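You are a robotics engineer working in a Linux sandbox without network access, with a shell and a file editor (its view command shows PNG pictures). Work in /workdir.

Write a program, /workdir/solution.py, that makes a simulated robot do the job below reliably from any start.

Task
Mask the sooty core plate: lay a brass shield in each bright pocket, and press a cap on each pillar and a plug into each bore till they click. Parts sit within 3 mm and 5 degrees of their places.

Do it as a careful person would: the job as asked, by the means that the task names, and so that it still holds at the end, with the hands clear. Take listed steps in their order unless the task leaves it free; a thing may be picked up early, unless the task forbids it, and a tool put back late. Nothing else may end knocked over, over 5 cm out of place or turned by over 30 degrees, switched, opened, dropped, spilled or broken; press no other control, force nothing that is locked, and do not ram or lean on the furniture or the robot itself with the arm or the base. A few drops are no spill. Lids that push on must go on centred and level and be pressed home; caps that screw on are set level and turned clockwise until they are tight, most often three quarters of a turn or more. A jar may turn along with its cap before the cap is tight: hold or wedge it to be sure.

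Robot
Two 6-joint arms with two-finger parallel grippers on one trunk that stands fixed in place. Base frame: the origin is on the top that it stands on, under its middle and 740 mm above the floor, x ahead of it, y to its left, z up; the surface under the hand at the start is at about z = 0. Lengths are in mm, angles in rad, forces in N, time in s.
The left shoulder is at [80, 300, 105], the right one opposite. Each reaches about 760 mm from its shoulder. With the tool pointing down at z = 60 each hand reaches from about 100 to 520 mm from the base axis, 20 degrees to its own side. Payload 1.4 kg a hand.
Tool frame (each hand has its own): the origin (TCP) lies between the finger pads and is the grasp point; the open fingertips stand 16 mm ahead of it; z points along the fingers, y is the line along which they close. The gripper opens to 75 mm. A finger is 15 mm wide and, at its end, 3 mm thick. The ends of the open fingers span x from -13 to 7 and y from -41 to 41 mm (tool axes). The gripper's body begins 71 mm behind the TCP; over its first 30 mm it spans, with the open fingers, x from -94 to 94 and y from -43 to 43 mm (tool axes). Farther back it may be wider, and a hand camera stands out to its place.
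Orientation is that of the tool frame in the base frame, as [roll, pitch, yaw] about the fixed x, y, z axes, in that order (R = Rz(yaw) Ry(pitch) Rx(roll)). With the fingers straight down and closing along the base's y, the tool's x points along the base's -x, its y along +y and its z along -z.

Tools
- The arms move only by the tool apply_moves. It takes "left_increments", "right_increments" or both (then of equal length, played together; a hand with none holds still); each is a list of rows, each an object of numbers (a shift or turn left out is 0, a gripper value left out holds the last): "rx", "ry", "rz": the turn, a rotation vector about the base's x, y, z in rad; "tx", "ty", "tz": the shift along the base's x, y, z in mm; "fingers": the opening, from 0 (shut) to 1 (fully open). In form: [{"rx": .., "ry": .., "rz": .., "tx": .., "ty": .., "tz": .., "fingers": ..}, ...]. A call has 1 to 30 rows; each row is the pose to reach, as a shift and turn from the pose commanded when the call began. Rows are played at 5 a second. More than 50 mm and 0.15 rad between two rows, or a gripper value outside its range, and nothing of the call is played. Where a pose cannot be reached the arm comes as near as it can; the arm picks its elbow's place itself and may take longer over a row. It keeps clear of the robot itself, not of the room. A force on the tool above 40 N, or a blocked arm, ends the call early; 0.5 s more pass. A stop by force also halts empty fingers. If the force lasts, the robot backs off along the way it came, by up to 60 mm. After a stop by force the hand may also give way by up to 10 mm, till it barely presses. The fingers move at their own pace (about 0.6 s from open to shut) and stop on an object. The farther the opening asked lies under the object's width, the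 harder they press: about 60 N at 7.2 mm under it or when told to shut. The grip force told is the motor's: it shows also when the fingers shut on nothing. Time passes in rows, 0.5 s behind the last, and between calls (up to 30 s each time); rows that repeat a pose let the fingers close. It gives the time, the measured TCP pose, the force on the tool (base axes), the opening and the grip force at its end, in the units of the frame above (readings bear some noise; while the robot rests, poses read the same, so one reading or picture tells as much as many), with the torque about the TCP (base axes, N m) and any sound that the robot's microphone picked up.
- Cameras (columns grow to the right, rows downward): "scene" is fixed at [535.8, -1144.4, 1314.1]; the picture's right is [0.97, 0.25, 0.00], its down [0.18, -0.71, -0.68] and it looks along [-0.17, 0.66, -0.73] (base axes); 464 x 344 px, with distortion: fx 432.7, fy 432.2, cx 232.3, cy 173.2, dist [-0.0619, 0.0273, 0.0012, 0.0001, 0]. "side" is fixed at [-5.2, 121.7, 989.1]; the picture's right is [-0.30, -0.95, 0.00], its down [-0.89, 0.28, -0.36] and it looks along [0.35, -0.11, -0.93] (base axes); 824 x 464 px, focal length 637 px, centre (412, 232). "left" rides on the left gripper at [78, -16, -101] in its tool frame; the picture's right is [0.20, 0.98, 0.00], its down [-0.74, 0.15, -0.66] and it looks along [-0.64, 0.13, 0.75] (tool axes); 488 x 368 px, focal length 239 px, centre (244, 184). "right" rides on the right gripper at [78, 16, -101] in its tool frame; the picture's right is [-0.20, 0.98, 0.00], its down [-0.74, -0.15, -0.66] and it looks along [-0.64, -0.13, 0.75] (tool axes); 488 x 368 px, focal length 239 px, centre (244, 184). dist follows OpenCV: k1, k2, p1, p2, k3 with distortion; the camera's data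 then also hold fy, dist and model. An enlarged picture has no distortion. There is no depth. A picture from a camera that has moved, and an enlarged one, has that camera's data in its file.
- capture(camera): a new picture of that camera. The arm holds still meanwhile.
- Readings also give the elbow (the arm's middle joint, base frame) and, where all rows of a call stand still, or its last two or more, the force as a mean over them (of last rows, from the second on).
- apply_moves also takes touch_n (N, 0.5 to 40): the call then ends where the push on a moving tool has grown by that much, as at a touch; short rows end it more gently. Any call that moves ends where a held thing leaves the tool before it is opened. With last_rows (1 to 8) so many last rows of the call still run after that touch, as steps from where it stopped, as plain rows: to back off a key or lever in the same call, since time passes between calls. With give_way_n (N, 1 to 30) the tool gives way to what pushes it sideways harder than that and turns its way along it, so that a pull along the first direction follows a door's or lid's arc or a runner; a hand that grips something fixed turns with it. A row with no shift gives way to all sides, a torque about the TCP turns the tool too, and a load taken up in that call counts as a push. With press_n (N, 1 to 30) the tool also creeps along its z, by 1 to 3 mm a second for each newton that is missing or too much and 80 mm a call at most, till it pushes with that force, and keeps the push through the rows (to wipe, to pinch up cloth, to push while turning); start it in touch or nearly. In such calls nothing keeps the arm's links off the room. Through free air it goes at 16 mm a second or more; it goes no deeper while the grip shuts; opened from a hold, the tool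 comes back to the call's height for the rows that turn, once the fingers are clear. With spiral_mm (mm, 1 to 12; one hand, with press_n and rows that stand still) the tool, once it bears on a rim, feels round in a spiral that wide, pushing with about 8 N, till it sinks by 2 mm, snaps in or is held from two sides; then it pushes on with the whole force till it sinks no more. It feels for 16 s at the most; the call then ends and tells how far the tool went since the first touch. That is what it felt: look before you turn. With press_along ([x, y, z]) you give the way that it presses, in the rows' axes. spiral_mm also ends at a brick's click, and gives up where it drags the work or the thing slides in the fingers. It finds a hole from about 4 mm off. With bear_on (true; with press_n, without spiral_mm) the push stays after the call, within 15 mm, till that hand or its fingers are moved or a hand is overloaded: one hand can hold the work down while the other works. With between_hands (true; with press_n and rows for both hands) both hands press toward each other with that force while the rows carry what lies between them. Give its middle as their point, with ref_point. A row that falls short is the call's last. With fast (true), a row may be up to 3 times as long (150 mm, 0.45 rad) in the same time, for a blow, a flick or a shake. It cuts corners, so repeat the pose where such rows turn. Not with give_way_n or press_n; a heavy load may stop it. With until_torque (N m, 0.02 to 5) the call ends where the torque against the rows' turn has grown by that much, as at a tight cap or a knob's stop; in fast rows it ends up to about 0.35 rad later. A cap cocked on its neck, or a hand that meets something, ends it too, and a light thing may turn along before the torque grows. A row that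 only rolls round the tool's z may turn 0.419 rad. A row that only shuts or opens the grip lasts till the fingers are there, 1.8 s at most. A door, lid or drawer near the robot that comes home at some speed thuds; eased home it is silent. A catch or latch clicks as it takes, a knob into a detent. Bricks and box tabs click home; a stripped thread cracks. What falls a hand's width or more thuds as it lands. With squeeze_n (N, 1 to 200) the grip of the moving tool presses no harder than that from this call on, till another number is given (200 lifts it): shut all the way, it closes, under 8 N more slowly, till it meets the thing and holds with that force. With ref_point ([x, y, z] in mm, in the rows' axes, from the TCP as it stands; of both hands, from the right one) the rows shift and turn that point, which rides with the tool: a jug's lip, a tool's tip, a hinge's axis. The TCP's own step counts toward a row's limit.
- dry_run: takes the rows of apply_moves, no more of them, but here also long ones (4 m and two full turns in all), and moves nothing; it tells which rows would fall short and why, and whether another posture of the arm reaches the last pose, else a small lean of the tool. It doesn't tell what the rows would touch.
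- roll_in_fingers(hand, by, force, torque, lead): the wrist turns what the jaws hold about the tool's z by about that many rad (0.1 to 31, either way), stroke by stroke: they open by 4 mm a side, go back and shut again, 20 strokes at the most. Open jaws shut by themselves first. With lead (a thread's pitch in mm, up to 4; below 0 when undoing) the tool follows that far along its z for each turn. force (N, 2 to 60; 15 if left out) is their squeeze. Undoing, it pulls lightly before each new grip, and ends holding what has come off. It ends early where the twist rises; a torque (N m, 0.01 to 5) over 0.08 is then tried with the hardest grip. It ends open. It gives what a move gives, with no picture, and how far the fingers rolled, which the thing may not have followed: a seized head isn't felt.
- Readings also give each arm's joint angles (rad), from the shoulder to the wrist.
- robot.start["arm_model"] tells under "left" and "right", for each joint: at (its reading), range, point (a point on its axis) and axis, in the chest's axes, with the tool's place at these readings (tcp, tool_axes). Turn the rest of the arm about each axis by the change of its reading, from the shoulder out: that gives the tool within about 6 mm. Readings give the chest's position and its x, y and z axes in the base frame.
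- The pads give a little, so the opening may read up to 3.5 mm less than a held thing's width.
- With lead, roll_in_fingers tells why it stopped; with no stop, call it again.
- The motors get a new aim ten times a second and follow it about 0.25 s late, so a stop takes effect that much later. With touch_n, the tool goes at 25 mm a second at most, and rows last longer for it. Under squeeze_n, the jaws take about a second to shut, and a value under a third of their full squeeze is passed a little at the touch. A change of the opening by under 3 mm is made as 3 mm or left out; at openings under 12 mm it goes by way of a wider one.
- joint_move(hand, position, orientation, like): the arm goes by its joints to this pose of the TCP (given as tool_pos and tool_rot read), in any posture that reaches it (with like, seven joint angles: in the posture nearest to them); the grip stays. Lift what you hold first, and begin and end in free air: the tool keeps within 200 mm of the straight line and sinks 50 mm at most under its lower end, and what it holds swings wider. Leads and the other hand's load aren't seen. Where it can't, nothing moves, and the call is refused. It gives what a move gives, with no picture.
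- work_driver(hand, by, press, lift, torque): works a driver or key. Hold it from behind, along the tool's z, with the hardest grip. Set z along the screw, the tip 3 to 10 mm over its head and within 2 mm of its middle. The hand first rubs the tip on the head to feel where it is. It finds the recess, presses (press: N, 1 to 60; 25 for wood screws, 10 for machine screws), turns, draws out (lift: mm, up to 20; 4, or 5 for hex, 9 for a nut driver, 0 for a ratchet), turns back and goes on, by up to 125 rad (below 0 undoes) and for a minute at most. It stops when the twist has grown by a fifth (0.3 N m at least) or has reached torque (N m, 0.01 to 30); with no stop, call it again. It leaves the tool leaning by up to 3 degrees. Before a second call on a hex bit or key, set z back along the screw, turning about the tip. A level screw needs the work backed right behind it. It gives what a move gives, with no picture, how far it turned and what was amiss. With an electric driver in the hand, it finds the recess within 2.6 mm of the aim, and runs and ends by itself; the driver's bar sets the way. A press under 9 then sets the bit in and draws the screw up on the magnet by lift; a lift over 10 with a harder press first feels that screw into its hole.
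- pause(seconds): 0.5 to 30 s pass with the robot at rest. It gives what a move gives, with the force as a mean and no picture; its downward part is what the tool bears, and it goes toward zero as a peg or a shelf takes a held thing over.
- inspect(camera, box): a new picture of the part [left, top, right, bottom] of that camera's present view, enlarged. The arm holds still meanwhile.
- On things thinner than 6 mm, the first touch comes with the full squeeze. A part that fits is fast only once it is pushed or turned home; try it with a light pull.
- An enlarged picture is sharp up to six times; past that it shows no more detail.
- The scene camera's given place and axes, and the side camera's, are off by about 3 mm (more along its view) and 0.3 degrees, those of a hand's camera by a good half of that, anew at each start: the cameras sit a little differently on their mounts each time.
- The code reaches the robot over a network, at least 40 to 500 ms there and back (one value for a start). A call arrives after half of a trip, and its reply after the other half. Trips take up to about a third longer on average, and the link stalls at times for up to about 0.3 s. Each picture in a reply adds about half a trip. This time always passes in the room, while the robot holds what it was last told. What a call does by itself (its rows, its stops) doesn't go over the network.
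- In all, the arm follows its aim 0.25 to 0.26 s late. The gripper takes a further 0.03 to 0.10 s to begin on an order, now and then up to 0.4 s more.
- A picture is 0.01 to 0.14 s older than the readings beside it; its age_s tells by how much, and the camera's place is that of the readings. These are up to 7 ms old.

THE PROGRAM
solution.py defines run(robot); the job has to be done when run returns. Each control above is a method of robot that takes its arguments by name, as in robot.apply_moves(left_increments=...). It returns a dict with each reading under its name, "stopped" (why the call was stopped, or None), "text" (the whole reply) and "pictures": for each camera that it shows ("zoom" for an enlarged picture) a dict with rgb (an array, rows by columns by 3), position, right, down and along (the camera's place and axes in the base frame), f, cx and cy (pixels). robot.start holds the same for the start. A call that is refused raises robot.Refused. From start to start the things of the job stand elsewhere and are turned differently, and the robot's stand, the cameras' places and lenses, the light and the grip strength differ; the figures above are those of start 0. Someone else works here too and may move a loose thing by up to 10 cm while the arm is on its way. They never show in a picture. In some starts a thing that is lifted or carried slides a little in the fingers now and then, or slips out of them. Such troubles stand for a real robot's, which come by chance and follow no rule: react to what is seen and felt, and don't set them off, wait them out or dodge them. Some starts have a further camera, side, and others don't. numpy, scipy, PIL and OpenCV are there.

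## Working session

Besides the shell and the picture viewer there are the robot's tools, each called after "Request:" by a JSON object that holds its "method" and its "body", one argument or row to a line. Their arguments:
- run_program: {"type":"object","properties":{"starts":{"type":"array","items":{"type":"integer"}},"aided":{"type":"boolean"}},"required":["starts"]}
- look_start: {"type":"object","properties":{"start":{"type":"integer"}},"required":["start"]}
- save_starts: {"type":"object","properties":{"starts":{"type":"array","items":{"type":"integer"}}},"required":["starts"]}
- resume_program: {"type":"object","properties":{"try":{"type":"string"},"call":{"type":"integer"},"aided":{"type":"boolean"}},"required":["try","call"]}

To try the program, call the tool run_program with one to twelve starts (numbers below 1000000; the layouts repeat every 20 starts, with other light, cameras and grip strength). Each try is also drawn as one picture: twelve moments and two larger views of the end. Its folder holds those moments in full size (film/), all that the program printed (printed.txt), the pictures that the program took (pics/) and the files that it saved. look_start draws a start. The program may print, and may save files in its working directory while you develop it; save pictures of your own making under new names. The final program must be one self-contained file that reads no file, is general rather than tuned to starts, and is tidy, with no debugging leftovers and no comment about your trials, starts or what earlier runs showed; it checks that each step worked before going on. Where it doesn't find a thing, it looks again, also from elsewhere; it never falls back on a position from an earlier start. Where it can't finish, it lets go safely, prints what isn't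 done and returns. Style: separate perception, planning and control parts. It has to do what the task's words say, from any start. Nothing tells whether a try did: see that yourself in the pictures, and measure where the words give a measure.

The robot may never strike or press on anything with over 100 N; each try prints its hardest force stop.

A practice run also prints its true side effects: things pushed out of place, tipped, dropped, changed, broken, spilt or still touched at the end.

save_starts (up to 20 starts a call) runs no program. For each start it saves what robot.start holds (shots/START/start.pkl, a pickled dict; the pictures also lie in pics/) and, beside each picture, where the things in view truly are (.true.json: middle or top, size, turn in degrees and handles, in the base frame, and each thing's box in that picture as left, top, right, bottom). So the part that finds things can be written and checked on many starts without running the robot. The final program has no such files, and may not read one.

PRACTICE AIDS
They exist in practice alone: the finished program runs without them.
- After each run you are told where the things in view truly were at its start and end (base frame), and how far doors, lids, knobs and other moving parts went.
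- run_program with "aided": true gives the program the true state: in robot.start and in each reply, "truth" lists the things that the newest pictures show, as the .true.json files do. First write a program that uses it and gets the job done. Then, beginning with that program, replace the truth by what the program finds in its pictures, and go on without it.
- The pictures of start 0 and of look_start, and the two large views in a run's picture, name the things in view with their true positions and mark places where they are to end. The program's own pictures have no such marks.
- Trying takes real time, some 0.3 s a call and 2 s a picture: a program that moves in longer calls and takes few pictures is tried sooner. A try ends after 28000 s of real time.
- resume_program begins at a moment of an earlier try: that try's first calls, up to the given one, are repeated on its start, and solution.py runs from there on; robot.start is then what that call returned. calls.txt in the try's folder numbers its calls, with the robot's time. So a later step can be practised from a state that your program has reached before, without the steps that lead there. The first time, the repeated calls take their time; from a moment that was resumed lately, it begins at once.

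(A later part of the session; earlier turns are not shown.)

```bash
cd /workdir && cat src/50_calibration.py; grep -n "#" solution.py | grep -v "# ---"
```

```text
# ----------------------------------------------------------------------------
# Perception: where a hand truly is, learnt from what its camera sees
# ----------------------------------------------------------------------------


def gravity_torques(hand, q):
    """The torque (N m) that the arm's own weight puts on each joint, roughly."""
    tool, points, axes = chain(hand, q)
    weights = np.array([0.0, 1.2, 1.0, 0.45, 0.4, 0.7]) * 9.81e-3
    middles = np.vstack([(points[:4] + points[1:5]) / 2, points[4] + 20 * tool[:3, 2],
                         points[4] + 75 * tool[:3, 2] + 4 * tool[:3, 0]])
    levers = np.cumsum((weights[:, None] * middles)[::-1], 0)[::-1]
    levers -= np.cumsum(weights[::-1])[::-1, None] * points
    return np.sum(axes * np.cross(levers, -UP), 1)


@dataclass
class Sighting:
    q: np.ndarray
    play: np.ndarray
    camera: np.ndarray
    weight: np.ndarray


class Calibration:
    """Maps one arm's joint readings to its true pose in the work frame.

    The unknowns are the base's pose, the joints' zero errors, their sag, their play under
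    motion and under weight, and the camera's seat on the hand.
    """

    BASE, ZERO, SAG, JOINTS, SEAT = slice(0, 6), slice(6, 12), slice(12, 18), slice(6, 30), slice(30, 36)
    EXPECTED = np.concatenate([
        np.zeros(12), np.array([0, 0.45, 0.05, 5, 4.5, 0]) * 1e-3,
        np.array([-2.3, -0.3, -0.3, -0.6, -1, -0.8]) * 1e-3,
        np.array([0, 0, 0, 1.4, 1, 0]) * 1e-3, np.zeros(6)])
    SPREAD = np.concatenate([
        (30, 30, 5, 0.013, 0.013, 0.08), (0.01, 0.012, 0.012, 0.03, 0.035, 0.055),
        np.array([1e-3, 0.3, 0.3, 2, 2, 1e-3]) * 1e-3, np.full(6, 5e-4),
        np.array([1e-3, 1e-3, 1e-3, 1.2, 0.5, 1e-3]) * 1e-3, (1.2, 1.2, 1.2, 0.0025, 0.0025, 0.0025)])
    JITTER = np.array([1.2, 0.6, 0.4, 1.0, 1.0, 0.8]) * 1e-3

    def __init__(self, hand, seat, base):
        self.hand, self.told_seat, self.told_base = hand, seat, base
        self.values, self.covariance = self.EXPECTED.copy(), np.diag(self.SPREAD**2)
        self.sightings = []

    @property
    def base(self):
        """The pose of the robot's base frame in the work frame."""
        return nudged(self.told_base, self.values[self.BASE])

    @property
    def seat(self):
        return nudged(self.told_seat, self.values[self.SEAT])

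    def slack_terms(self, q, play):
        load = gravity_torques(self.hand, q)
        return np.hstack([np.diag(term) for term in (np.ones(6), load, play, np.tanh(load / 0.05))])

    def true_joints(self, q, play):
        return q + self.slack_terms(q, play) @ self.values[self.JOINTS]

    def tool(self, q, play):
        return self.base @ forward(self.hand, self.true_joints(q, play))

    def readings_for(self, tool, play):
        """The joint readings at which the tool truly stands at the given pose."""
        true = joints_for(self.hand, inverse(self.base) @ tool)
        q = true - self.values[self.ZERO]
        for _ in range(2):
            q = q + true - self.true_joints(q, play)
        return q

    def usual_offset(self):
        return self.values[self.ZERO] + self.values[self.SAG] * (0, 7.5, 5.2, 0.2, 0, 0)

    def rough_tools(self, q):
        """As tool, less exactly, for a stack of readings."""
        return self.base @ forward(self.hand, q + self.usual_offset())

    def rough_readings(self, tools):
        """As readings_for, less exactly, for a stack of poses."""
        return joints_for(self.hand, inverse(self.base) @ tools) - self.usual_offset()

    def linearised(self, q, play):
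        """The camera's pose, its rates by the unknowns and the covariance of its jitter."""
        base = self.base
        tool, points, axes = chain(self.hand, self.true_joints(q, play))
        camera = base @ tool @ self.seat
        eye, points, axes = camera[:3, 3], carry(base, points), axes @ base[:3, :3].T
        joints = np.concatenate([np.cross(axes, eye - points), axes], 1).T
        by_base = np.eye(6)
        by_base[:3, 3:] = np.cross(np.eye(3), eye - base[:3, 3]).T
        by_seat = np.kron(np.eye(2), (base @ tool)[:3, :3])
        rates = np.hstack([by_base, joints @ self.slack_terms(q, play), by_seat])
        return camera, rates, (joints * self.JITTER**2) @ joints.T

    def expected_camera(self, q, play):
        camera, rates, jitter = self.linearised(q, play)
        return camera, rates @ self.covariance @ rates.T + jitter

    def learn(self, q, play, fit):
        noise = np.linalg.inv(fit.information + np.diag([1e-4] * 3 + [1.0] * 3))
        noise += self.linearised(q, play)[2] + np.diag([0.1] * 3 + [4e-4] * 3) ** 2
        self.sightings.append(Sighting(q, play, fit.camera, np.linalg.inv(noise)))
        for _ in range(3 if len(self.sightings) < 6 else 1):
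            information = np.diag(self.SPREAD**-2.0)
            pull = information @ (self.EXPECTED - self.values)
            for sighting in self.sightings[:12] + self.sightings[12:][-48:]:
                camera, rates, _ = self.linearised(sighting.q, sighting.play)
                miss = difference(sighting.camera, camera)
                misfit = miss @ sighting.weight @ miss if len(self.sightings) > 6 else 0.0
                weighted = rates.T @ sighting.weight / max(1.0, misfit / 15.0)
                information += weighted @ rates
                pull += weighted @ miss
            self.covariance = np.linalg.inv(information)
            self.values = self.values + self.covariance @ pull
15:# Geometry helpers and the arm's kinematics (mm, rad; poses are 4 x 4 matrices)
160:# Shapes of the hand, the fixture and the parts.  The work frame lies on the
161:# table under the plate's middle, x across the plate, y along it, z up.
212:# How much higher a shield's one side is than its other when it has caught on a pocket's rim.
228:# Cuts through one finger: z, least x, greatest x and thickness, in the tool frame.
381:# Perception: fitting the edges of a known shape to pictures
521:# Perception: where a hand's camera is, from the board and the plate
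631:# Perception: finding the parts by colour and fitting their shapes
634:# Hues are the logarithms of red and blue over green, counted from the board's hue.
636:# Mixes of red, green and blue that are higher on a part than on anything around it.
963:# Perception: what is known of the board and the parts on it
1187:# Perception: where a hand truly is, learnt from what its camera sees
1307:# Planning: free space and paths through it
1324:# Spheres (x, y, z, radius) round the rest of the hand: palm, wrist and the camera's rod.
1426:# Planning: grasps and viewpoints
1573:# Planning: routes that take a part to its seat, if need be by way of stops on the
1574:# board where it is put down and taken anew, so as to stand it up or change hands
1775:# Control: one arm with its gripper and its camera
1811:    # How far an aim has to lead (rad) before its joint moves: without load, and for each N m.
1979:# Control: moving about and looking
2180:# Control: picking, putting and pressing
2434:# The job
2441:# A picture or pose that the sums cannot cope with sets the job back like any step that fails.
2487:                # What has not slid down its seat cants under fingertips, so it is held; some tries go the other way.
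2533:                # The part may have been in the way of one that was given up.
```

```bash
cd /workdir && cp solution.py final_v2.py && md5sum solution.py
```

```text
f28cf5cab793c4900c3fb3bee68067e8  solution.py
```

Request:
{"method": "run_program", "body": {
  "starts": [300,301,302,303,304,305,306,307,308,309]
}}

```text
start 300: the program ran to its end; ended at 614 s after 512 calls; force stops 0; side effects: none; picture: runs/031_start300/film.png
truly, at the start (base frame, mm): oblong shield middle [420.0, -321.0, 25.0], turned 122.0 degrees; round shield middle [277.0, 240.0, 25.0], turned -65.0 degrees; pillar cap middle [433.0, 209.0, 24.0], turned -169.0 degrees; pillar cap middle [496.0, 55.0, 24.0], turned -74.0 degrees; pillar cap middle [397.0, 282.0, 24.0], turned 2.0 degrees; wide pillar cap middle [352.0, 123.0, 29.0], turned -102.0 degrees; large bore plug middle [281.0, -165.0, 27.0], turned -93.0 degrees; large bore plug middle [286.0, 137.0, 27.0], turned -38.0 degrees; small bore plug middle [332.0, -162.0, 22.0], turned 89.0 degrees; small bore plug middle [361.0, -303.0, 22.0], turned 136.0 degrees; blue t-shirt middle [343.0, -521.0, 46.0], its own corners (two of the hem, then the upper outer ends) [[386.0, -423.0, 2.0], [367.0, -455.0, 2.0], [303.0, -424.0, 31.0], [317.0, -425.0, 4.0]], the middle of its top edge [322.0, -580.0, 79.0], 12% lying open; sooty core plate middle [372.0, -20.0, 39.0], turned -90.0 degrees; blue kit board middle [372.0, -20.0, 11.0], turned -90.0 degrees
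truly, at the end (base frame, mm): oblong shield middle [372.0, 8.0, 42.0], turned -89.0 degrees; round shield middle [372.0, -48.0, 42.0], turned 100.0 degrees; pillar cap middle [324.0, -100.0, 54.0], turned 146.0 degrees; pillar cap middle [324.0, 60.0, 54.0], turned 45.0 degrees; pillar cap middle [420.0, 60.0, 54.0], turned 65.0 degrees; wide pillar cap middle [420.0, -100.0, 54.0], turned -167.0 degrees; large bore plug middle [372.0, -100.0, 37.0], turned -17.0 degrees; large bore plug middle [372.0, 60.0, 37.0], turned -34.0 degrees; small bore plug middle [322.0, -20.0, 37.0], turned -168.0 degrees; small bore plug middle [422.0, -20.0, 37.0], turned -109.0 degrees; blue t-shirt middle [343.0, -521.0, 46.0], its own corners (two of the hem, then the upper outer ends) [[386.0, -423.0, 2.0], [367.0, -455.0, 2.0], [303.0, -424.0, 31.0], [317.0, -425.0, 4.0]], the middle of its top edge [322.0, -580.0, 79.0], 12% lying open; folded blue t-shirt middle [381.0, -799.0, 29.0], turned -89.0 degrees; folded blue t-shirt middle [398.0, -794.0, 9.0], turned -91.0 degrees
Setback: the small plug is not where it was
Setback: the small plug is not where it was
All ten parts are seated.

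start 301: the program ran to its end; ended at 894 s after 575 calls; force stops 0; side effects: none; picture: runs/031_start301/film.png
truly, at the start (base frame, mm): oblong shield middle [256.0, -218.0, 25.0], turned -175.0 degrees; round shield middle [365.0, 201.0, 25.0], turned -112.0 degrees; pillar cap middle [427.0, 223.0, 24.0], turned -63.0 degrees; pillar cap middle [520.0, -106.0, 17.0], turned -2.0 degrees; pillar cap middle [278.0, 175.0, 24.0], turned 99.0 degrees; wide pillar cap middle [495.0, -30.0, 29.0], turned -112.0 degrees; large bore plug middle [469.0, -260.0, 27.0], turned -151.0 degrees; large bore plug middle [361.0, 288.0, 27.0], turned -18.0 degrees; small bore plug middle [484.0, 44.0, 22.0], turned 167.0 degrees; small bore plug middle [268.0, -93.0, 22.0], turned -79.0 degrees; blue t-shirt middle [343.0, -521.0, 46.0], its own corners (two of the hem, then the upper outer ends) [[386.0, -423.0, 2.0], [367.0, -455.0, 2.0], [303.0, -424.0, 31.0], [317.0, -425.0, 4.0]], the middle of its top edge [322.0, -580.0, 79.0], 12% lying open; sooty core plate middle [372.0, -20.0, 39.0], turned -90.0 degrees; blue kit board middle [372.0, -20.0, 11.0], turned -90.0 degrees
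truly, at the end (base frame, mm): oblong shield middle [372.0, 8.0, 42.0], turned -90.0 degrees; round shield middle [372.0, -48.0, 42.0], turned -58.0 degrees; pillar cap middle [420.0, 60.0, 54.0], turned 78.0 degrees; pillar cap middle [324.0, 60.0, 54.0], turned 48.0 degrees; pillar cap middle [324.0, -100.0, 54.0], turned 160.0 degrees; wide pillar cap middle [420.0, -100.0, 54.0], turned -154.0 degrees; large bore plug middle [372.0, -100.0, 37.0], turned -53.0 degrees; large bore plug middle [372.0, 60.0, 37.0], turned 47.0 degrees; small bore plug middle [422.0, -20.0, 37.0], turned 132.0 degrees; small bore plug middle [322.0, -20.0, 37.0], turned -138.0 degrees; blue t-shirt middle [343.0, -521.0, 46.0], its own corners (two of the hem, then the upper outer ends) [[386.0, -423.0, 2.0], [367.0, -455.0, 2.0], [303.0, -424.0, 31.0], [317.0, -425.0, 4.0]], the middle of its top edge [322.0, -580.0, 79.0], 12% lying open; folded blue t-shirt middle [381.0, -799.0, 29.0], turned -89.0 degrees; folded blue t-shirt middle [398.0, -794.0, 9.0], turned -91.0 degrees
All ten parts are seated.

start 302: the program ran to its end; ended at 743 s after 568 calls; force stops 0; side effects: none; picture: runs/031_start302/film.png
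truly, at the start (base frame, mm): oblong shield middle [300.0, -244.0, 25.0], turned 91.0 degrees; round shield middle [368.0, 266.0, 25.0], turned 68.0 degrees; pillar cap middle [277.0, 208.0, 24.0], turned -154.0 degrees; pillar cap middle [487.0, -121.0, 24.0], turned 178.0 degrees; pillar cap middle [463.0, 266.0, 24.0], turned 40.0 degrees; wide pillar cap middle [492.0, 140.0, 29.0], turned -16.0 degrees; large bore plug middle [284.0, -162.0, 27.0], turned -133.0 degrees; large bore plug middle [312.0, 250.0, 27.0], turned -90.0 degrees; small bore plug middle [356.0, -196.0, 22.0], turned -150.0 degrees; small bore plug middle [377.0, -280.0, 22.0], turned 168.0 degrees; blue t-shirt middle [343.0, -521.0, 46.0], its own corners (two of the hem, then the upper outer ends) [[386.0, -423.0, 2.0], [367.0, -455.0, 2.0], [303.0, -424.0, 31.0], [317.0, -425.0, 4.0]], the middle of its top edge [322.0, -580.0, 79.0], 12% lying open; sooty core plate middle [372.0, -20.0, 39.0], turned -90.0 degrees; blue kit board middle [372.0, -20.0, 11.0], turned -90.0 degrees
truly, at the end (base frame, mm): oblong shield middle [372.0, 8.0, 42.0], turned 90.0 degrees; round shield middle [371.0, -48.0, 42.0], turned -128.0 degrees; pillar cap middle [324.0, 60.0, 54.0], turned 46.0 degrees; pillar cap middle [324.0, -100.0, 54.0], turned 125.0 degrees; pillar cap middle [420.0, 60.0, 54.0], turned 102.0 degrees; wide pillar cap middle [420.0, -100.0, 54.0], turned -48.0 degrees; large bore plug middle [372.0, -100.0, 37.0], turned -107.0 degrees; large bore plug middle [372.0, 60.0, 37.0], turned 36.0 degrees; small bore plug middle [322.0, -20.0, 37.0], turned 170.0 degrees; small bore plug middle [422.0, -20.0, 37.0], turned -78.0 degrees; blue t-shirt middle [343.0, -521.0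, 46.0], its own corners (two of the hem, then the upper outer ends) [[386.0, -423.0, 2.0], [367.0, -455.0, 2.0], [303.0, -424.0, 31.0], [317.0, -425.0, 4.0]], the middle of its top edge [322.0, -580.0, 79.0], 12% lying open; folded blue t-shirt middle [381.0, -799.0, 29.0], turned -89.0 degrees; folded blue t-shirt middle [398.0, -794.0, 9.0], turned -91.0 degrees
Setback: the small plug is not where it was
All ten parts are seated.

start 303: the program ran to its end; ended at 832 s after 611 calls; force stops 0; side effects: none; picture: runs/031_start303/film.png
truly, at the start (base frame, mm): oblong shield middle [380.0, -263.0, 25.0], turned 73.0 degrees; round shield middle [380.0, 208.0, 25.0], turned -90.0 degrees; pillar cap middle [465.0, 231.0, 24.0], turned -136.0 degrees; pillar cap middle [424.0, -160.0, 24.0], turned -33.0 degrees; pillar cap middle [361.0, 261.0, 24.0], turned -36.0 degrees; wide pillar cap middle [532.0, -12.0, 15.0], turned 92.0 degrees; large bore plug middle [285.0, -235.0, 27.0], turned 2.0 degrees; large bore plug middle [308.0, 193.0, 27.0], turned 98.0 degrees; small bore plug middle [481.0, 41.0, 22.0], turned 86.0 degrees; small bore plug middle [309.0, -314.0, 22.0], turned 169.0 degrees; blue t-shirt middle [343.0, -521.0, 46.0], its own corners (two of the hem, then the upper outer ends) [[386.0, -423.0, 2.0], [367.0, -455.0, 2.0], [303.0, -424.0, 31.0], [317.0, -425.0, 4.0]], the middle of its top edge [322.0, -580.0, 79.0], 12% lying open; sooty core plate middle [372.0, -20.0, 39.0], turned -90.0 degrees; blue kit board middle [372.0, -20.0, 11.0], turned -90.0 degrees
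truly, at the end (base frame, mm): oblong shield middle [372.0, 8.0, 42.0], turned -89.0 degrees; round shield middle [372.0, -48.0, 42.0], turned 94.0 degrees; pillar cap middle [420.0, 60.0, 54.0], turned 102.0 degrees; pillar cap middle [324.0, -100.0, 54.0], turned -88.0 degrees; pillar cap middle [324.0, 60.0, 54.0], turned -163.0 degrees; wide pillar cap middle [420.0, -100.0, 54.0], turned -91.0 degrees; large bore plug middle [372.0, -100.0, 37.0], turned -129.0 degrees; large bore plug middle [372.0, 60.0, 37.0], turned 88.0 degrees; small bore plug middle [322.0, -20.0, 37.0], turned -50.0 degrees; small bore plug middle [422.0, -20.0, 37.0], turned -102.0 degrees; blue t-shirt middle [343.0, -521.0, 46.0], its own corners (two of the hem, then the upper outer ends) [[386.0, -423.0, 2.0], [367.0, -455.0, 2.0], [303.0, -424.0, 31.0], [317.0, -425.0, 4.0]], the middle of its top edge [322.0, -580.0, 79.0], 12% lying open; folded blue t-shirt middle [381.0, -799.0, 29.0], turned -89.0 degrees; folded blue t-shirt middle [398.0, -794.0, 9.0], turned -91.0 degrees
Setback: the small plug is not where it was
All ten parts are seated.

start 304: the program ran to its end; ended at 658 s after 511 calls; force stops 0; side effects: none; picture: runs/031_start304/film.png
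truly, at the start (base frame, mm): oblong shield middle [264.0, -259.0, 25.0], turned 96.0 degrees; round shield middle [158.0, 25.0, 25.0], turned -138.0 degrees; pillar cap middle [381.0, 242.0, 24.0], turned -19.0 degrees; pillar cap middle [383.0, -120.0, 24.0], turned 154.0 degrees; pillar cap middle [280.0, 199.0, 24.0], turned -77.0 degrees; wide pillar cap middle [225.0, 140.0, 29.0], turned -43.0 degrees; large bore plug middle [327.0, -249.0, 27.0], turned 164.0 degrees; large bore plug middle [264.0, 257.0, 27.0], turned 33.0 degrees; small bore plug middle [315.0, -164.0, 22.0], turned -101.0 degrees; small bore plug middle [202.0, -295.0, 27.0], turned -90.0 degrees; blue t-shirt middle [243.0, -521.0, 46.0], its own corners (two of the hem, then the upper outer ends) [[286.0, -423.0, 2.0], [267.0, -455.0, 2.0], [203.0, -424.0, 31.0], [217.0, -425.0, 4.0]], the middle of its top edge [222.0, -580.0, 79.0], 12% lying open; sooty core plate middle [272.0, -20.0, 39.0], turned -90.0 degrees; blue kit board middle [272.0, -20.0, 11.0], turned -90.0 degrees
truly, at the end (base frame, mm): oblong shield middle [272.0, 8.0, 42.0], turned 90.0 degrees; round shield middle [272.0, -48.0, 42.0], turned -101.0 degrees; pillar cap middle [320.0, 60.0, 54.0], turned 70.0 degrees; pillar cap middle [224.0, -100.0, 54.0], turned -65.0 degrees; pillar cap middle [224.0, 60.0, 54.0], turned 46.0 degrees; wide pillar cap middle [320.0, -100.0, 54.0], turned 124.0 degrees; large bore plug middle [272.0, -100.0, 37.0], turned -126.0 degrees; large bore plug middle [272.0, 60.0, 37.0], turned -28.0 degrees; small bore plug middle [222.0, -20.0, 37.0], turned -111.0 degrees; small bore plug middle [322.0, -20.0, 37.0], turned -2.0 degrees; blue t-shirt middle [243.0, -521.0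, 46.0], its own corners (two of the hem, then the upper outer ends) [[286.0, -423.0, 2.0], [267.0, -455.0, 2.0], [203.0, -424.0, 31.0], [217.0, -425.0, 4.0]], the middle of its top edge [222.0, -580.0, 79.0], 12% lying open; folded blue t-shirt middle [281.0, -799.0, 29.0], turned -89.0 degrees; folded blue t-shirt middle [298.0, -794.0, 9.0], turned -91.0 degrees
Setback: the small plug is not where it was
All ten parts are seated.

start 305: the program ran to its end; ended at 889 s after 598 calls; force stops 0; side effects: none; picture: runs/031_start305/film.png
truly, at the start (base frame, mm): oblong shield middle [339.0, -258.0, 25.0], turned -14.0 degrees; round shield middle [330.0, 258.0, 25.0], turned -90.0 degrees; pillar cap middle [410.0, 312.0, 24.0], turned -87.0 degrees; pillar cap middle [393.0, -113.0, 24.0], turned 110.0 degrees; pillar cap middle [218.0, 210.0, 24.0], turned 93.0 degrees; wide pillar cap middle [428.0, 81.0, 29.0], turned -61.0 degrees; large bore plug middle [280.0, -249.0, 27.0], turned -96.0 degrees; large bore plug middle [305.0, 319.0, 27.0], turned 100.0 degrees; small bore plug middle [302.0, -108.0, 22.0], turned 59.0 degrees; small bore plug middle [241.0, -222.0, 22.0], turned 59.0 degrees; blue t-shirt middle [293.0, -471.0, 46.0], its own corners (two of the hem, then the upper outer ends) [[336.0, -373.0, 2.0], [317.0, -405.0, 2.0], [253.0, -374.0, 31.0], [267.0, -375.0, 4.0]], the middle of its top edge [272.0, -530.0, 79.0], 12% lying open; sooty core plate middle [322.0, 30.0, 39.0], turned -90.0 degrees; blue kit board middle [322.0, 30.0, 11.0], turned -90.0 degrees
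truly, at the end (base frame, mm): oblong shield middle [322.0, 58.0, 42.0], turned 90.0 degrees; round shield middle [323.0, 2.0, 42.0], turned 35.0 degrees; pillar cap middle [370.0, 110.0, 54.0], turned 99.0 degrees; pillar cap middle [274.0, 110.0, 54.0], turned 73.0 degrees; pillar cap middle [274.0, -50.0, 54.0], turned -82.0 degrees; wide pillar cap middle [370.0, -50.0, 54.0], turned -121.0 degrees; large bore plug middle [322.0, -50.0, 37.0], turned -79.0 degrees; large bore plug middle [322.0, 110.0, 37.0], turned 32.0 degrees; small bore plug middle [272.0, 30.0, 37.0], turned 180.0 degrees; small bore plug middle [372.0, 30.0, 37.0], turned 177.0 degrees; blue t-shirt middle [293.0, -471.0, 46.0], its own corners (two of the hem, then the upper outer ends) [[336.0, -373.0, 2.0], [317.0, -405.0, 2.0], [253.0, -374.0, 31.0], [267.0, -375.0, 4.0]], the middle of its top edge [272.0, -530.0, 79.0], 12% lying open; folded blue t-shirt middle [331.0, -749.0, 29.0], turned -89.0 degrees; folded blue t-shirt middle [348.0, -744.0, 9.0], turned -91.0 degrees
All ten parts are seated.

start 306: the program ran to its end; ended at 994 s after 592 calls; force stops 0; side effects: none; picture: runs/031_start306/film.png
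truly, at the start (base frame, mm): oblong shield middle [261.0, -118.0, 25.0], turned 82.0 degrees; round shield middle [313.0, 284.0, 25.0], turned 167.0 degrees; pillar cap middle [216.0, 210.0, 24.0], turned 55.0 degrees; pillar cap middle [384.0, -138.0, 24.0], turned -36.0 degrees; pillar cap middle [213.0, 61.0, 24.0], turned -31.0 degrees; wide pillar cap middle [426.0, 193.0, 29.0], turned 149.0 degrees; large bore plug middle [244.0, -218.0, 27.0], turned 173.0 degrees; large bore plug middle [229.0, 289.0, 27.0], turned 25.0 degrees; small bore plug middle [463.0, -74.0, 14.0], turned -26.0 degrees; small bore plug middle [282.0, -203.0, 22.0], turned 90.0 degrees; blue t-shirt middle [293.0, -471.0, 46.0], its own corners (two of the hem, then the upper outer ends) [[336.0, -373.0, 2.0], [317.0, -405.0, 2.0], [253.0, -374.0, 31.0], [267.0, -375.0, 4.0]], the middle of its top edge [272.0, -530.0, 79.0], 12% lying open; sooty core plate middle [322.0, 30.0, 39.0], turned -90.0 degrees; blue kit board middle [322.0, 30.0, 11.0], turned -90.0 degrees
truly, at the end (base frame, mm): oblong shield middle [322.0, 58.0, 42.0], turned 90.0 degrees; round shield middle [322.0, 2.0, 42.0], turned 142.0 degrees; pillar cap middle [274.0, 110.0, 54.0], turned -133.0 degrees; pillar cap middle [274.0, -50.0, 54.0], turned -87.0 degrees; pillar cap middle [370.0, 110.0, 54.0], turned 102.0 degrees; wide pillar cap middle [370.0, -50.0, 54.0], turned 65.0 degrees; large bore plug middle [322.0, -50.0, 37.0], turned -160.0 degrees; large bore plug middle [322.0, 110.0, 37.0], turned 9.0 degrees; small bore plug middle [372.0, 30.0, 37.0], turned 173.0 degrees; small bore plug middle [272.0, 30.0, 37.0], turned -160.0 degrees; blue t-shirt middle [293.0, -471.0, 46.0],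 its own corners (two of the hem, then the upper outer ends) [[336.0, -373.0, 2.0], [317.0, -405.0, 2.0], [253.0, -374.0, 31.0], [267.0, -375.0, 4.0]], the middle of its top edge [272.0, -530.0, 79.0], 12% lying open; folded blue t-shirt middle [331.0, -749.0, 29.0], turned -89.0 degrees; folded blue t-shirt middle [348.0, -744.0, 9.0], turned -91.0 degrees
Setback: apply_moves stopped in row 6 (left hand): the held thing left the tool; the commanded pose is now the measured one
All ten parts are seated.

start 307: the program ran to its end; ended at 740 s after 574 calls; force stops 0; side effects: none; picture: runs/031_start307/film.png
truly, at the start (base frame, mm): oblong shield middle [266.0, -104.0, 25.0], turned -172.0 degrees; round shield middle [275.0, 364.0, 25.0], turned -24.0 degrees; pillar cap middle [470.0, 358.0, 24.0], turned 10.0 degrees; pillar cap middle [489.0, -18.0, 24.0], turned -116.0 degrees; pillar cap middle [274.0, 204.0, 24.0], turned -168.0 degrees; wide pillar cap middle [410.0, 255.0, 29.0], turned -34.0 degrees; large bore plug middle [485.0, -166.0, 27.0], turned -91.0 degrees; large bore plug middle [374.0, 369.0, 27.0], turned 24.0 degrees; small bore plug middle [325.0, -109.0, 22.0], turned -54.0 degrees; small bore plug middle [325.0, -159.0, 22.0], turned -156.0 degrees; blue t-shirt middle [343.0, -421.0, 46.0], its own corners (two of the hem, then the upper outer ends) [[386.0, -323.0, 2.0], [367.0, -355.0, 2.0], [303.0, -324.0, 31.0], [317.0, -325.0, 4.0]], the middle of its top edge [322.0, -480.0, 79.0], 12% lying open; sooty core plate middle [372.0, 80.0, 39.0], turned -90.0 degrees; blue kit board middle [372.0, 80.0, 11.0], turned -90.0 degrees; folded blue t-shirt middle [398.0, -694.0, 9.0], turned -91.0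 degrees; folded blue t-shirt middle [381.0, -699.0, 29.0], turned -89.0 degrees
truly, at the end (base frame, mm): oblong shield middle [372.0, 108.0, 42.0], turned 91.0 degrees; round shield middle [371.0, 52.0, 42.0], turned -142.0 degrees; pillar cap middle [420.0, 160.0, 54.0], turned 104.0 degrees; pillar cap middle [324.0, 160.0, 54.0], turned 107.0 degrees; pillar cap middle [324.0, 0.0, 54.0], turned 163.0 degrees; wide pillar cap middle [420.0, 0.0, 54.0], turned 166.0 degrees; large bore plug middle [372.0, 0.0, 37.0], turned -101.0 degrees; large bore plug middle [372.0, 160.0, 37.0], turned 109.0 degrees; small bore plug middle [322.0, 80.0, 37.0], turned -154.0 degrees; small bore plug middle [422.0, 80.0, 37.0], turned -123.0 degrees; blue t-shirt middle [343.0, -421.0, 46.0], its own corners (two of the hem, then the upper outer ends) [[386.0, -323.0, 2.0], [367.0, -355.0, 2.0], [303.0, -324.0, 31.0], [317.0, -325.0, 4.0]], the middle of its top edge [322.0, -480.0, 79.0], 12% lying open; folded blue t-shirt middle [381.0, -699.0, 29.0], turned -89.0 degrees; folded blue t-shirt middle [398.0, -694.0, 9.0], turned -91.0 degrees; sooty core plate middle [372.0, 80.0, 39.0], turned -90.0 degrees; blue kit board middle [372.0, 80.0, 11.0], turned -90.0 degrees
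Setback: the oblong shield is not where it was
Setback: apply_moves stopped in row 10 (left hand): the held thing left the tool; the commanded pose is now the measured one
Setback: the oblong shield lies otherwise than was thought
All ten parts are seated.

start 308: the program ran to its end; ended at 935 s after 760 calls; force stops 0; side effects: none; picture: runs/031_start308/film.png
truly, at the start (base frame, mm): oblong shield middle [262.0, -300.0, 25.0], turned 107.0 degrees; round shield middle [378.0, 285.0, 25.0], turned 162.0 degrees; pillar cap middle [490.0, 286.0, 24.0], turned -137.0 degrees; pillar cap middle [404.0, 118.0, 24.0], turned 170.0 degrees; pillar cap middle [449.0, 270.0, 24.0], turned 179.0 degrees; wide pillar cap middle [544.0, 159.0, 15.0], turned 97.0 degrees; large bore plug middle [468.0, -267.0, 27.0], turned -80.0 degrees; large bore plug middle [280.0, 241.0, 27.0], turned 28.0 degrees; small bore plug middle [531.0, -121.0, 10.0], turned -2.0 degrees; small bore plug middle [376.0, -296.0, 22.0], turned -57.0 degrees; blue t-shirt middle [343.0, -521.0, 46.0], its own corners (two of the hem, then the upper outer ends) [[386.0, -423.0, 2.0], [367.0, -455.0, 2.0], [303.0, -424.0, 31.0], [317.0, -425.0, 4.0]], the middle of its top edge [322.0, -580.0, 79.0], 12% lying open; sooty core plate middle [372.0, -20.0, 39.0], turned -90.0 degrees; blue kit board middle [372.0, -20.0, 11.0], turned -90.0 degrees
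truly, at the end (base frame, mm): oblong shield middle [372.0, 8.0, 42.0], turned 90.0 degrees; round shield middle [372.0, -48.0, 42.0], turned -157.0 degrees; pillar cap middle [420.0, 60.0, 54.0], turned 62.0 degrees; pillar cap middle [324.0, 60.0, 54.0], turned -11.0 degrees; pillar cap middle [324.0, -100.0, 54.0], turned -65.0 degrees; wide pillar cap middle [420.0, -100.0, 54.0], turned -148.0 degrees; large bore plug middle [372.0, -100.0, 37.0], turned 27.0 degrees; large bore plug middle [372.0, 60.0, 37.0], turned 23.0 degrees; small bore plug middle [322.0, -20.0, 37.0], turned -1.0 degrees; small bore plug middle [422.0, -19.0, 37.0], turned -132.0 degrees; blue t-shirt middle [343.0, -521.0, 46.0], its own corners (two of the hem, then the upper outer ends) [[386.0, -423.0, 2.0], [367.0, -455.0, 2.0], [303.0, -424.0, 31.0], [317.0, -425.0, 4.0]], the middle of its top edge [322.0, -580.0, 79.0], 12% lying open; folded blue t-shirt middle [381.0, -799.0, 29.0], turned -89.0 degrees; folded blue t-shirt middle [398.0, -794.0, 9.0], turned -91.0 degrees
Setback: the wide cap is not where it was
Setback: apply_moves stopped in row 5 (right hand): the held thing left the tool; the commanded pose is now the measured one
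Setback: the cap does not go onto its seat
Setback: the mouth of the cap does not show
Setback: apply_moves stopped in row 5 (left hand): the held thing left the tool; the commanded pose is now the measured one
Setback: apply_moves stopped in row 6 (right hand): the held thing left the tool; the commanded pose is now the measured one
Setback: the small plug is not where it was
All ten parts are seated.

start 309: the program ran to its end; ended at 741 s after 604 calls; force stops 0; side effects: none; picture: runs/031_start309/film.png
truly, at the start (base frame, mm): oblong shield middle [355.0, -232.0, 25.0], turned -43.0 degrees; round shield middle [409.0, 241.0, 25.0], turned -113.0 degrees; pillar cap middle [273.0, 66.0, 24.0], turned -3.0 degrees; pillar cap middle [429.0, -138.0, 24.0], turned -29.0 degrees; pillar cap middle [345.0, 288.0, 24.0], turned 40.0 degrees; wide pillar cap middle [490.0, 171.0, 29.0], turned -41.0 degrees; large bore plug middle [418.0, -193.0, 27.0], turned -70.0 degrees; large bore plug middle [274.0, 130.0, 27.0], turned -102.0 degrees; small bore plug middle [331.0, -176.0, 22.0], turned -15.0 degrees; small bore plug middle [283.0, -209.0, 22.0], turned 74.0 degrees; blue t-shirt middle [343.0, -471.0, 46.0], its own corners (two of the hem, then the upper outer ends) [[386.0, -373.0, 2.0], [367.0, -405.0, 2.0], [303.0, -374.0, 31.0], [317.0, -375.0, 4.0]], the middle of its top edge [322.0, -530.0, 79.0], 12% lying open; sooty core plate middle [372.0, 30.0, 39.0], turned -90.0 degrees; blue kit board middle [372.0, 30.0, 11.0], turned -90.0 degrees
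truly, at the end (base frame, mm): oblong shield middle [372.0, 58.0, 42.0], turned -90.0 degrees; round shield middle [372.0, 2.0, 42.0], turned 42.0 degrees; pillar cap middle [324.0, 110.0, 54.0], turned 100.0 degrees; pillar cap middle [324.0, -50.0, 54.0], turned -102.0 degrees; pillar cap middle [420.0, 110.0, 54.0], turned 38.0 degrees; wide pillar cap middle [420.0, -50.0, 54.0], turned 54.0 degrees; large bore plug middle [372.0, -50.0, 37.0], turned 24.0 degrees; large bore plug middle [372.0, 110.0, 37.0], turned 49.0 degrees; small bore plug middle [422.0, 30.0, 37.0], turned -139.0 degrees; small bore plug middle [322.0, 30.0, 37.0], turned -171.0 degrees; blue t-shirt middle [343.0, -471.0, 46.0], its own corners (two of the hem, then the upper outer ends) [[386.0, -373.0, 2.0], [367.0, -405.0, 2.0], [303.0, -374.0, 31.0], [317.0, -375.0, 4.0]], the middle of its top edge [322.0, -530.0, 79.0], 12% lying open; folded blue t-shirt middle [381.0, -749.0, 29.0], turned -89.0 degrees; folded blue t-shirt middle [398.0, -744.0, 9.0], turned -91.0 degrees
Setback: the small plug is not where it was
All ten parts are seated.
```

```bash
cd /workdir && ls runs/031_start308 runs/031_start308/film; grep -c snap runs/031_start30*/calls.txt; grep -v "apply_moves$\|capture$\|inspect$\|joint_move$" runs/031_start308/calls.txt | head -20
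```

```text
runs/031_start308:
calls.txt
film
film.png
pics
printed.txt
solution.py

runs/031_start308/film:
00_0s.png
01_39s.png
02_64s.png
03_106s.png
04_152s.png
05_229s.png
06_289s.png
07_397s.png
08_552s.png
09_726s.png
10_811s.png
11_935s.png
runs/031_start300/calls.txt:0
runs/031_start301/calls.txt:0
runs/031_start302/calls.txt:0
runs/031_start303/calls.txt:0
runs/031_start304/calls.txt:0
runs/031_start305/calls.txt:0
runs/031_start306/calls.txt:0
runs/031_start307/calls.txt:0
runs/031_start308/calls.txt:0
runs/031_start309/calls.txt:0
```

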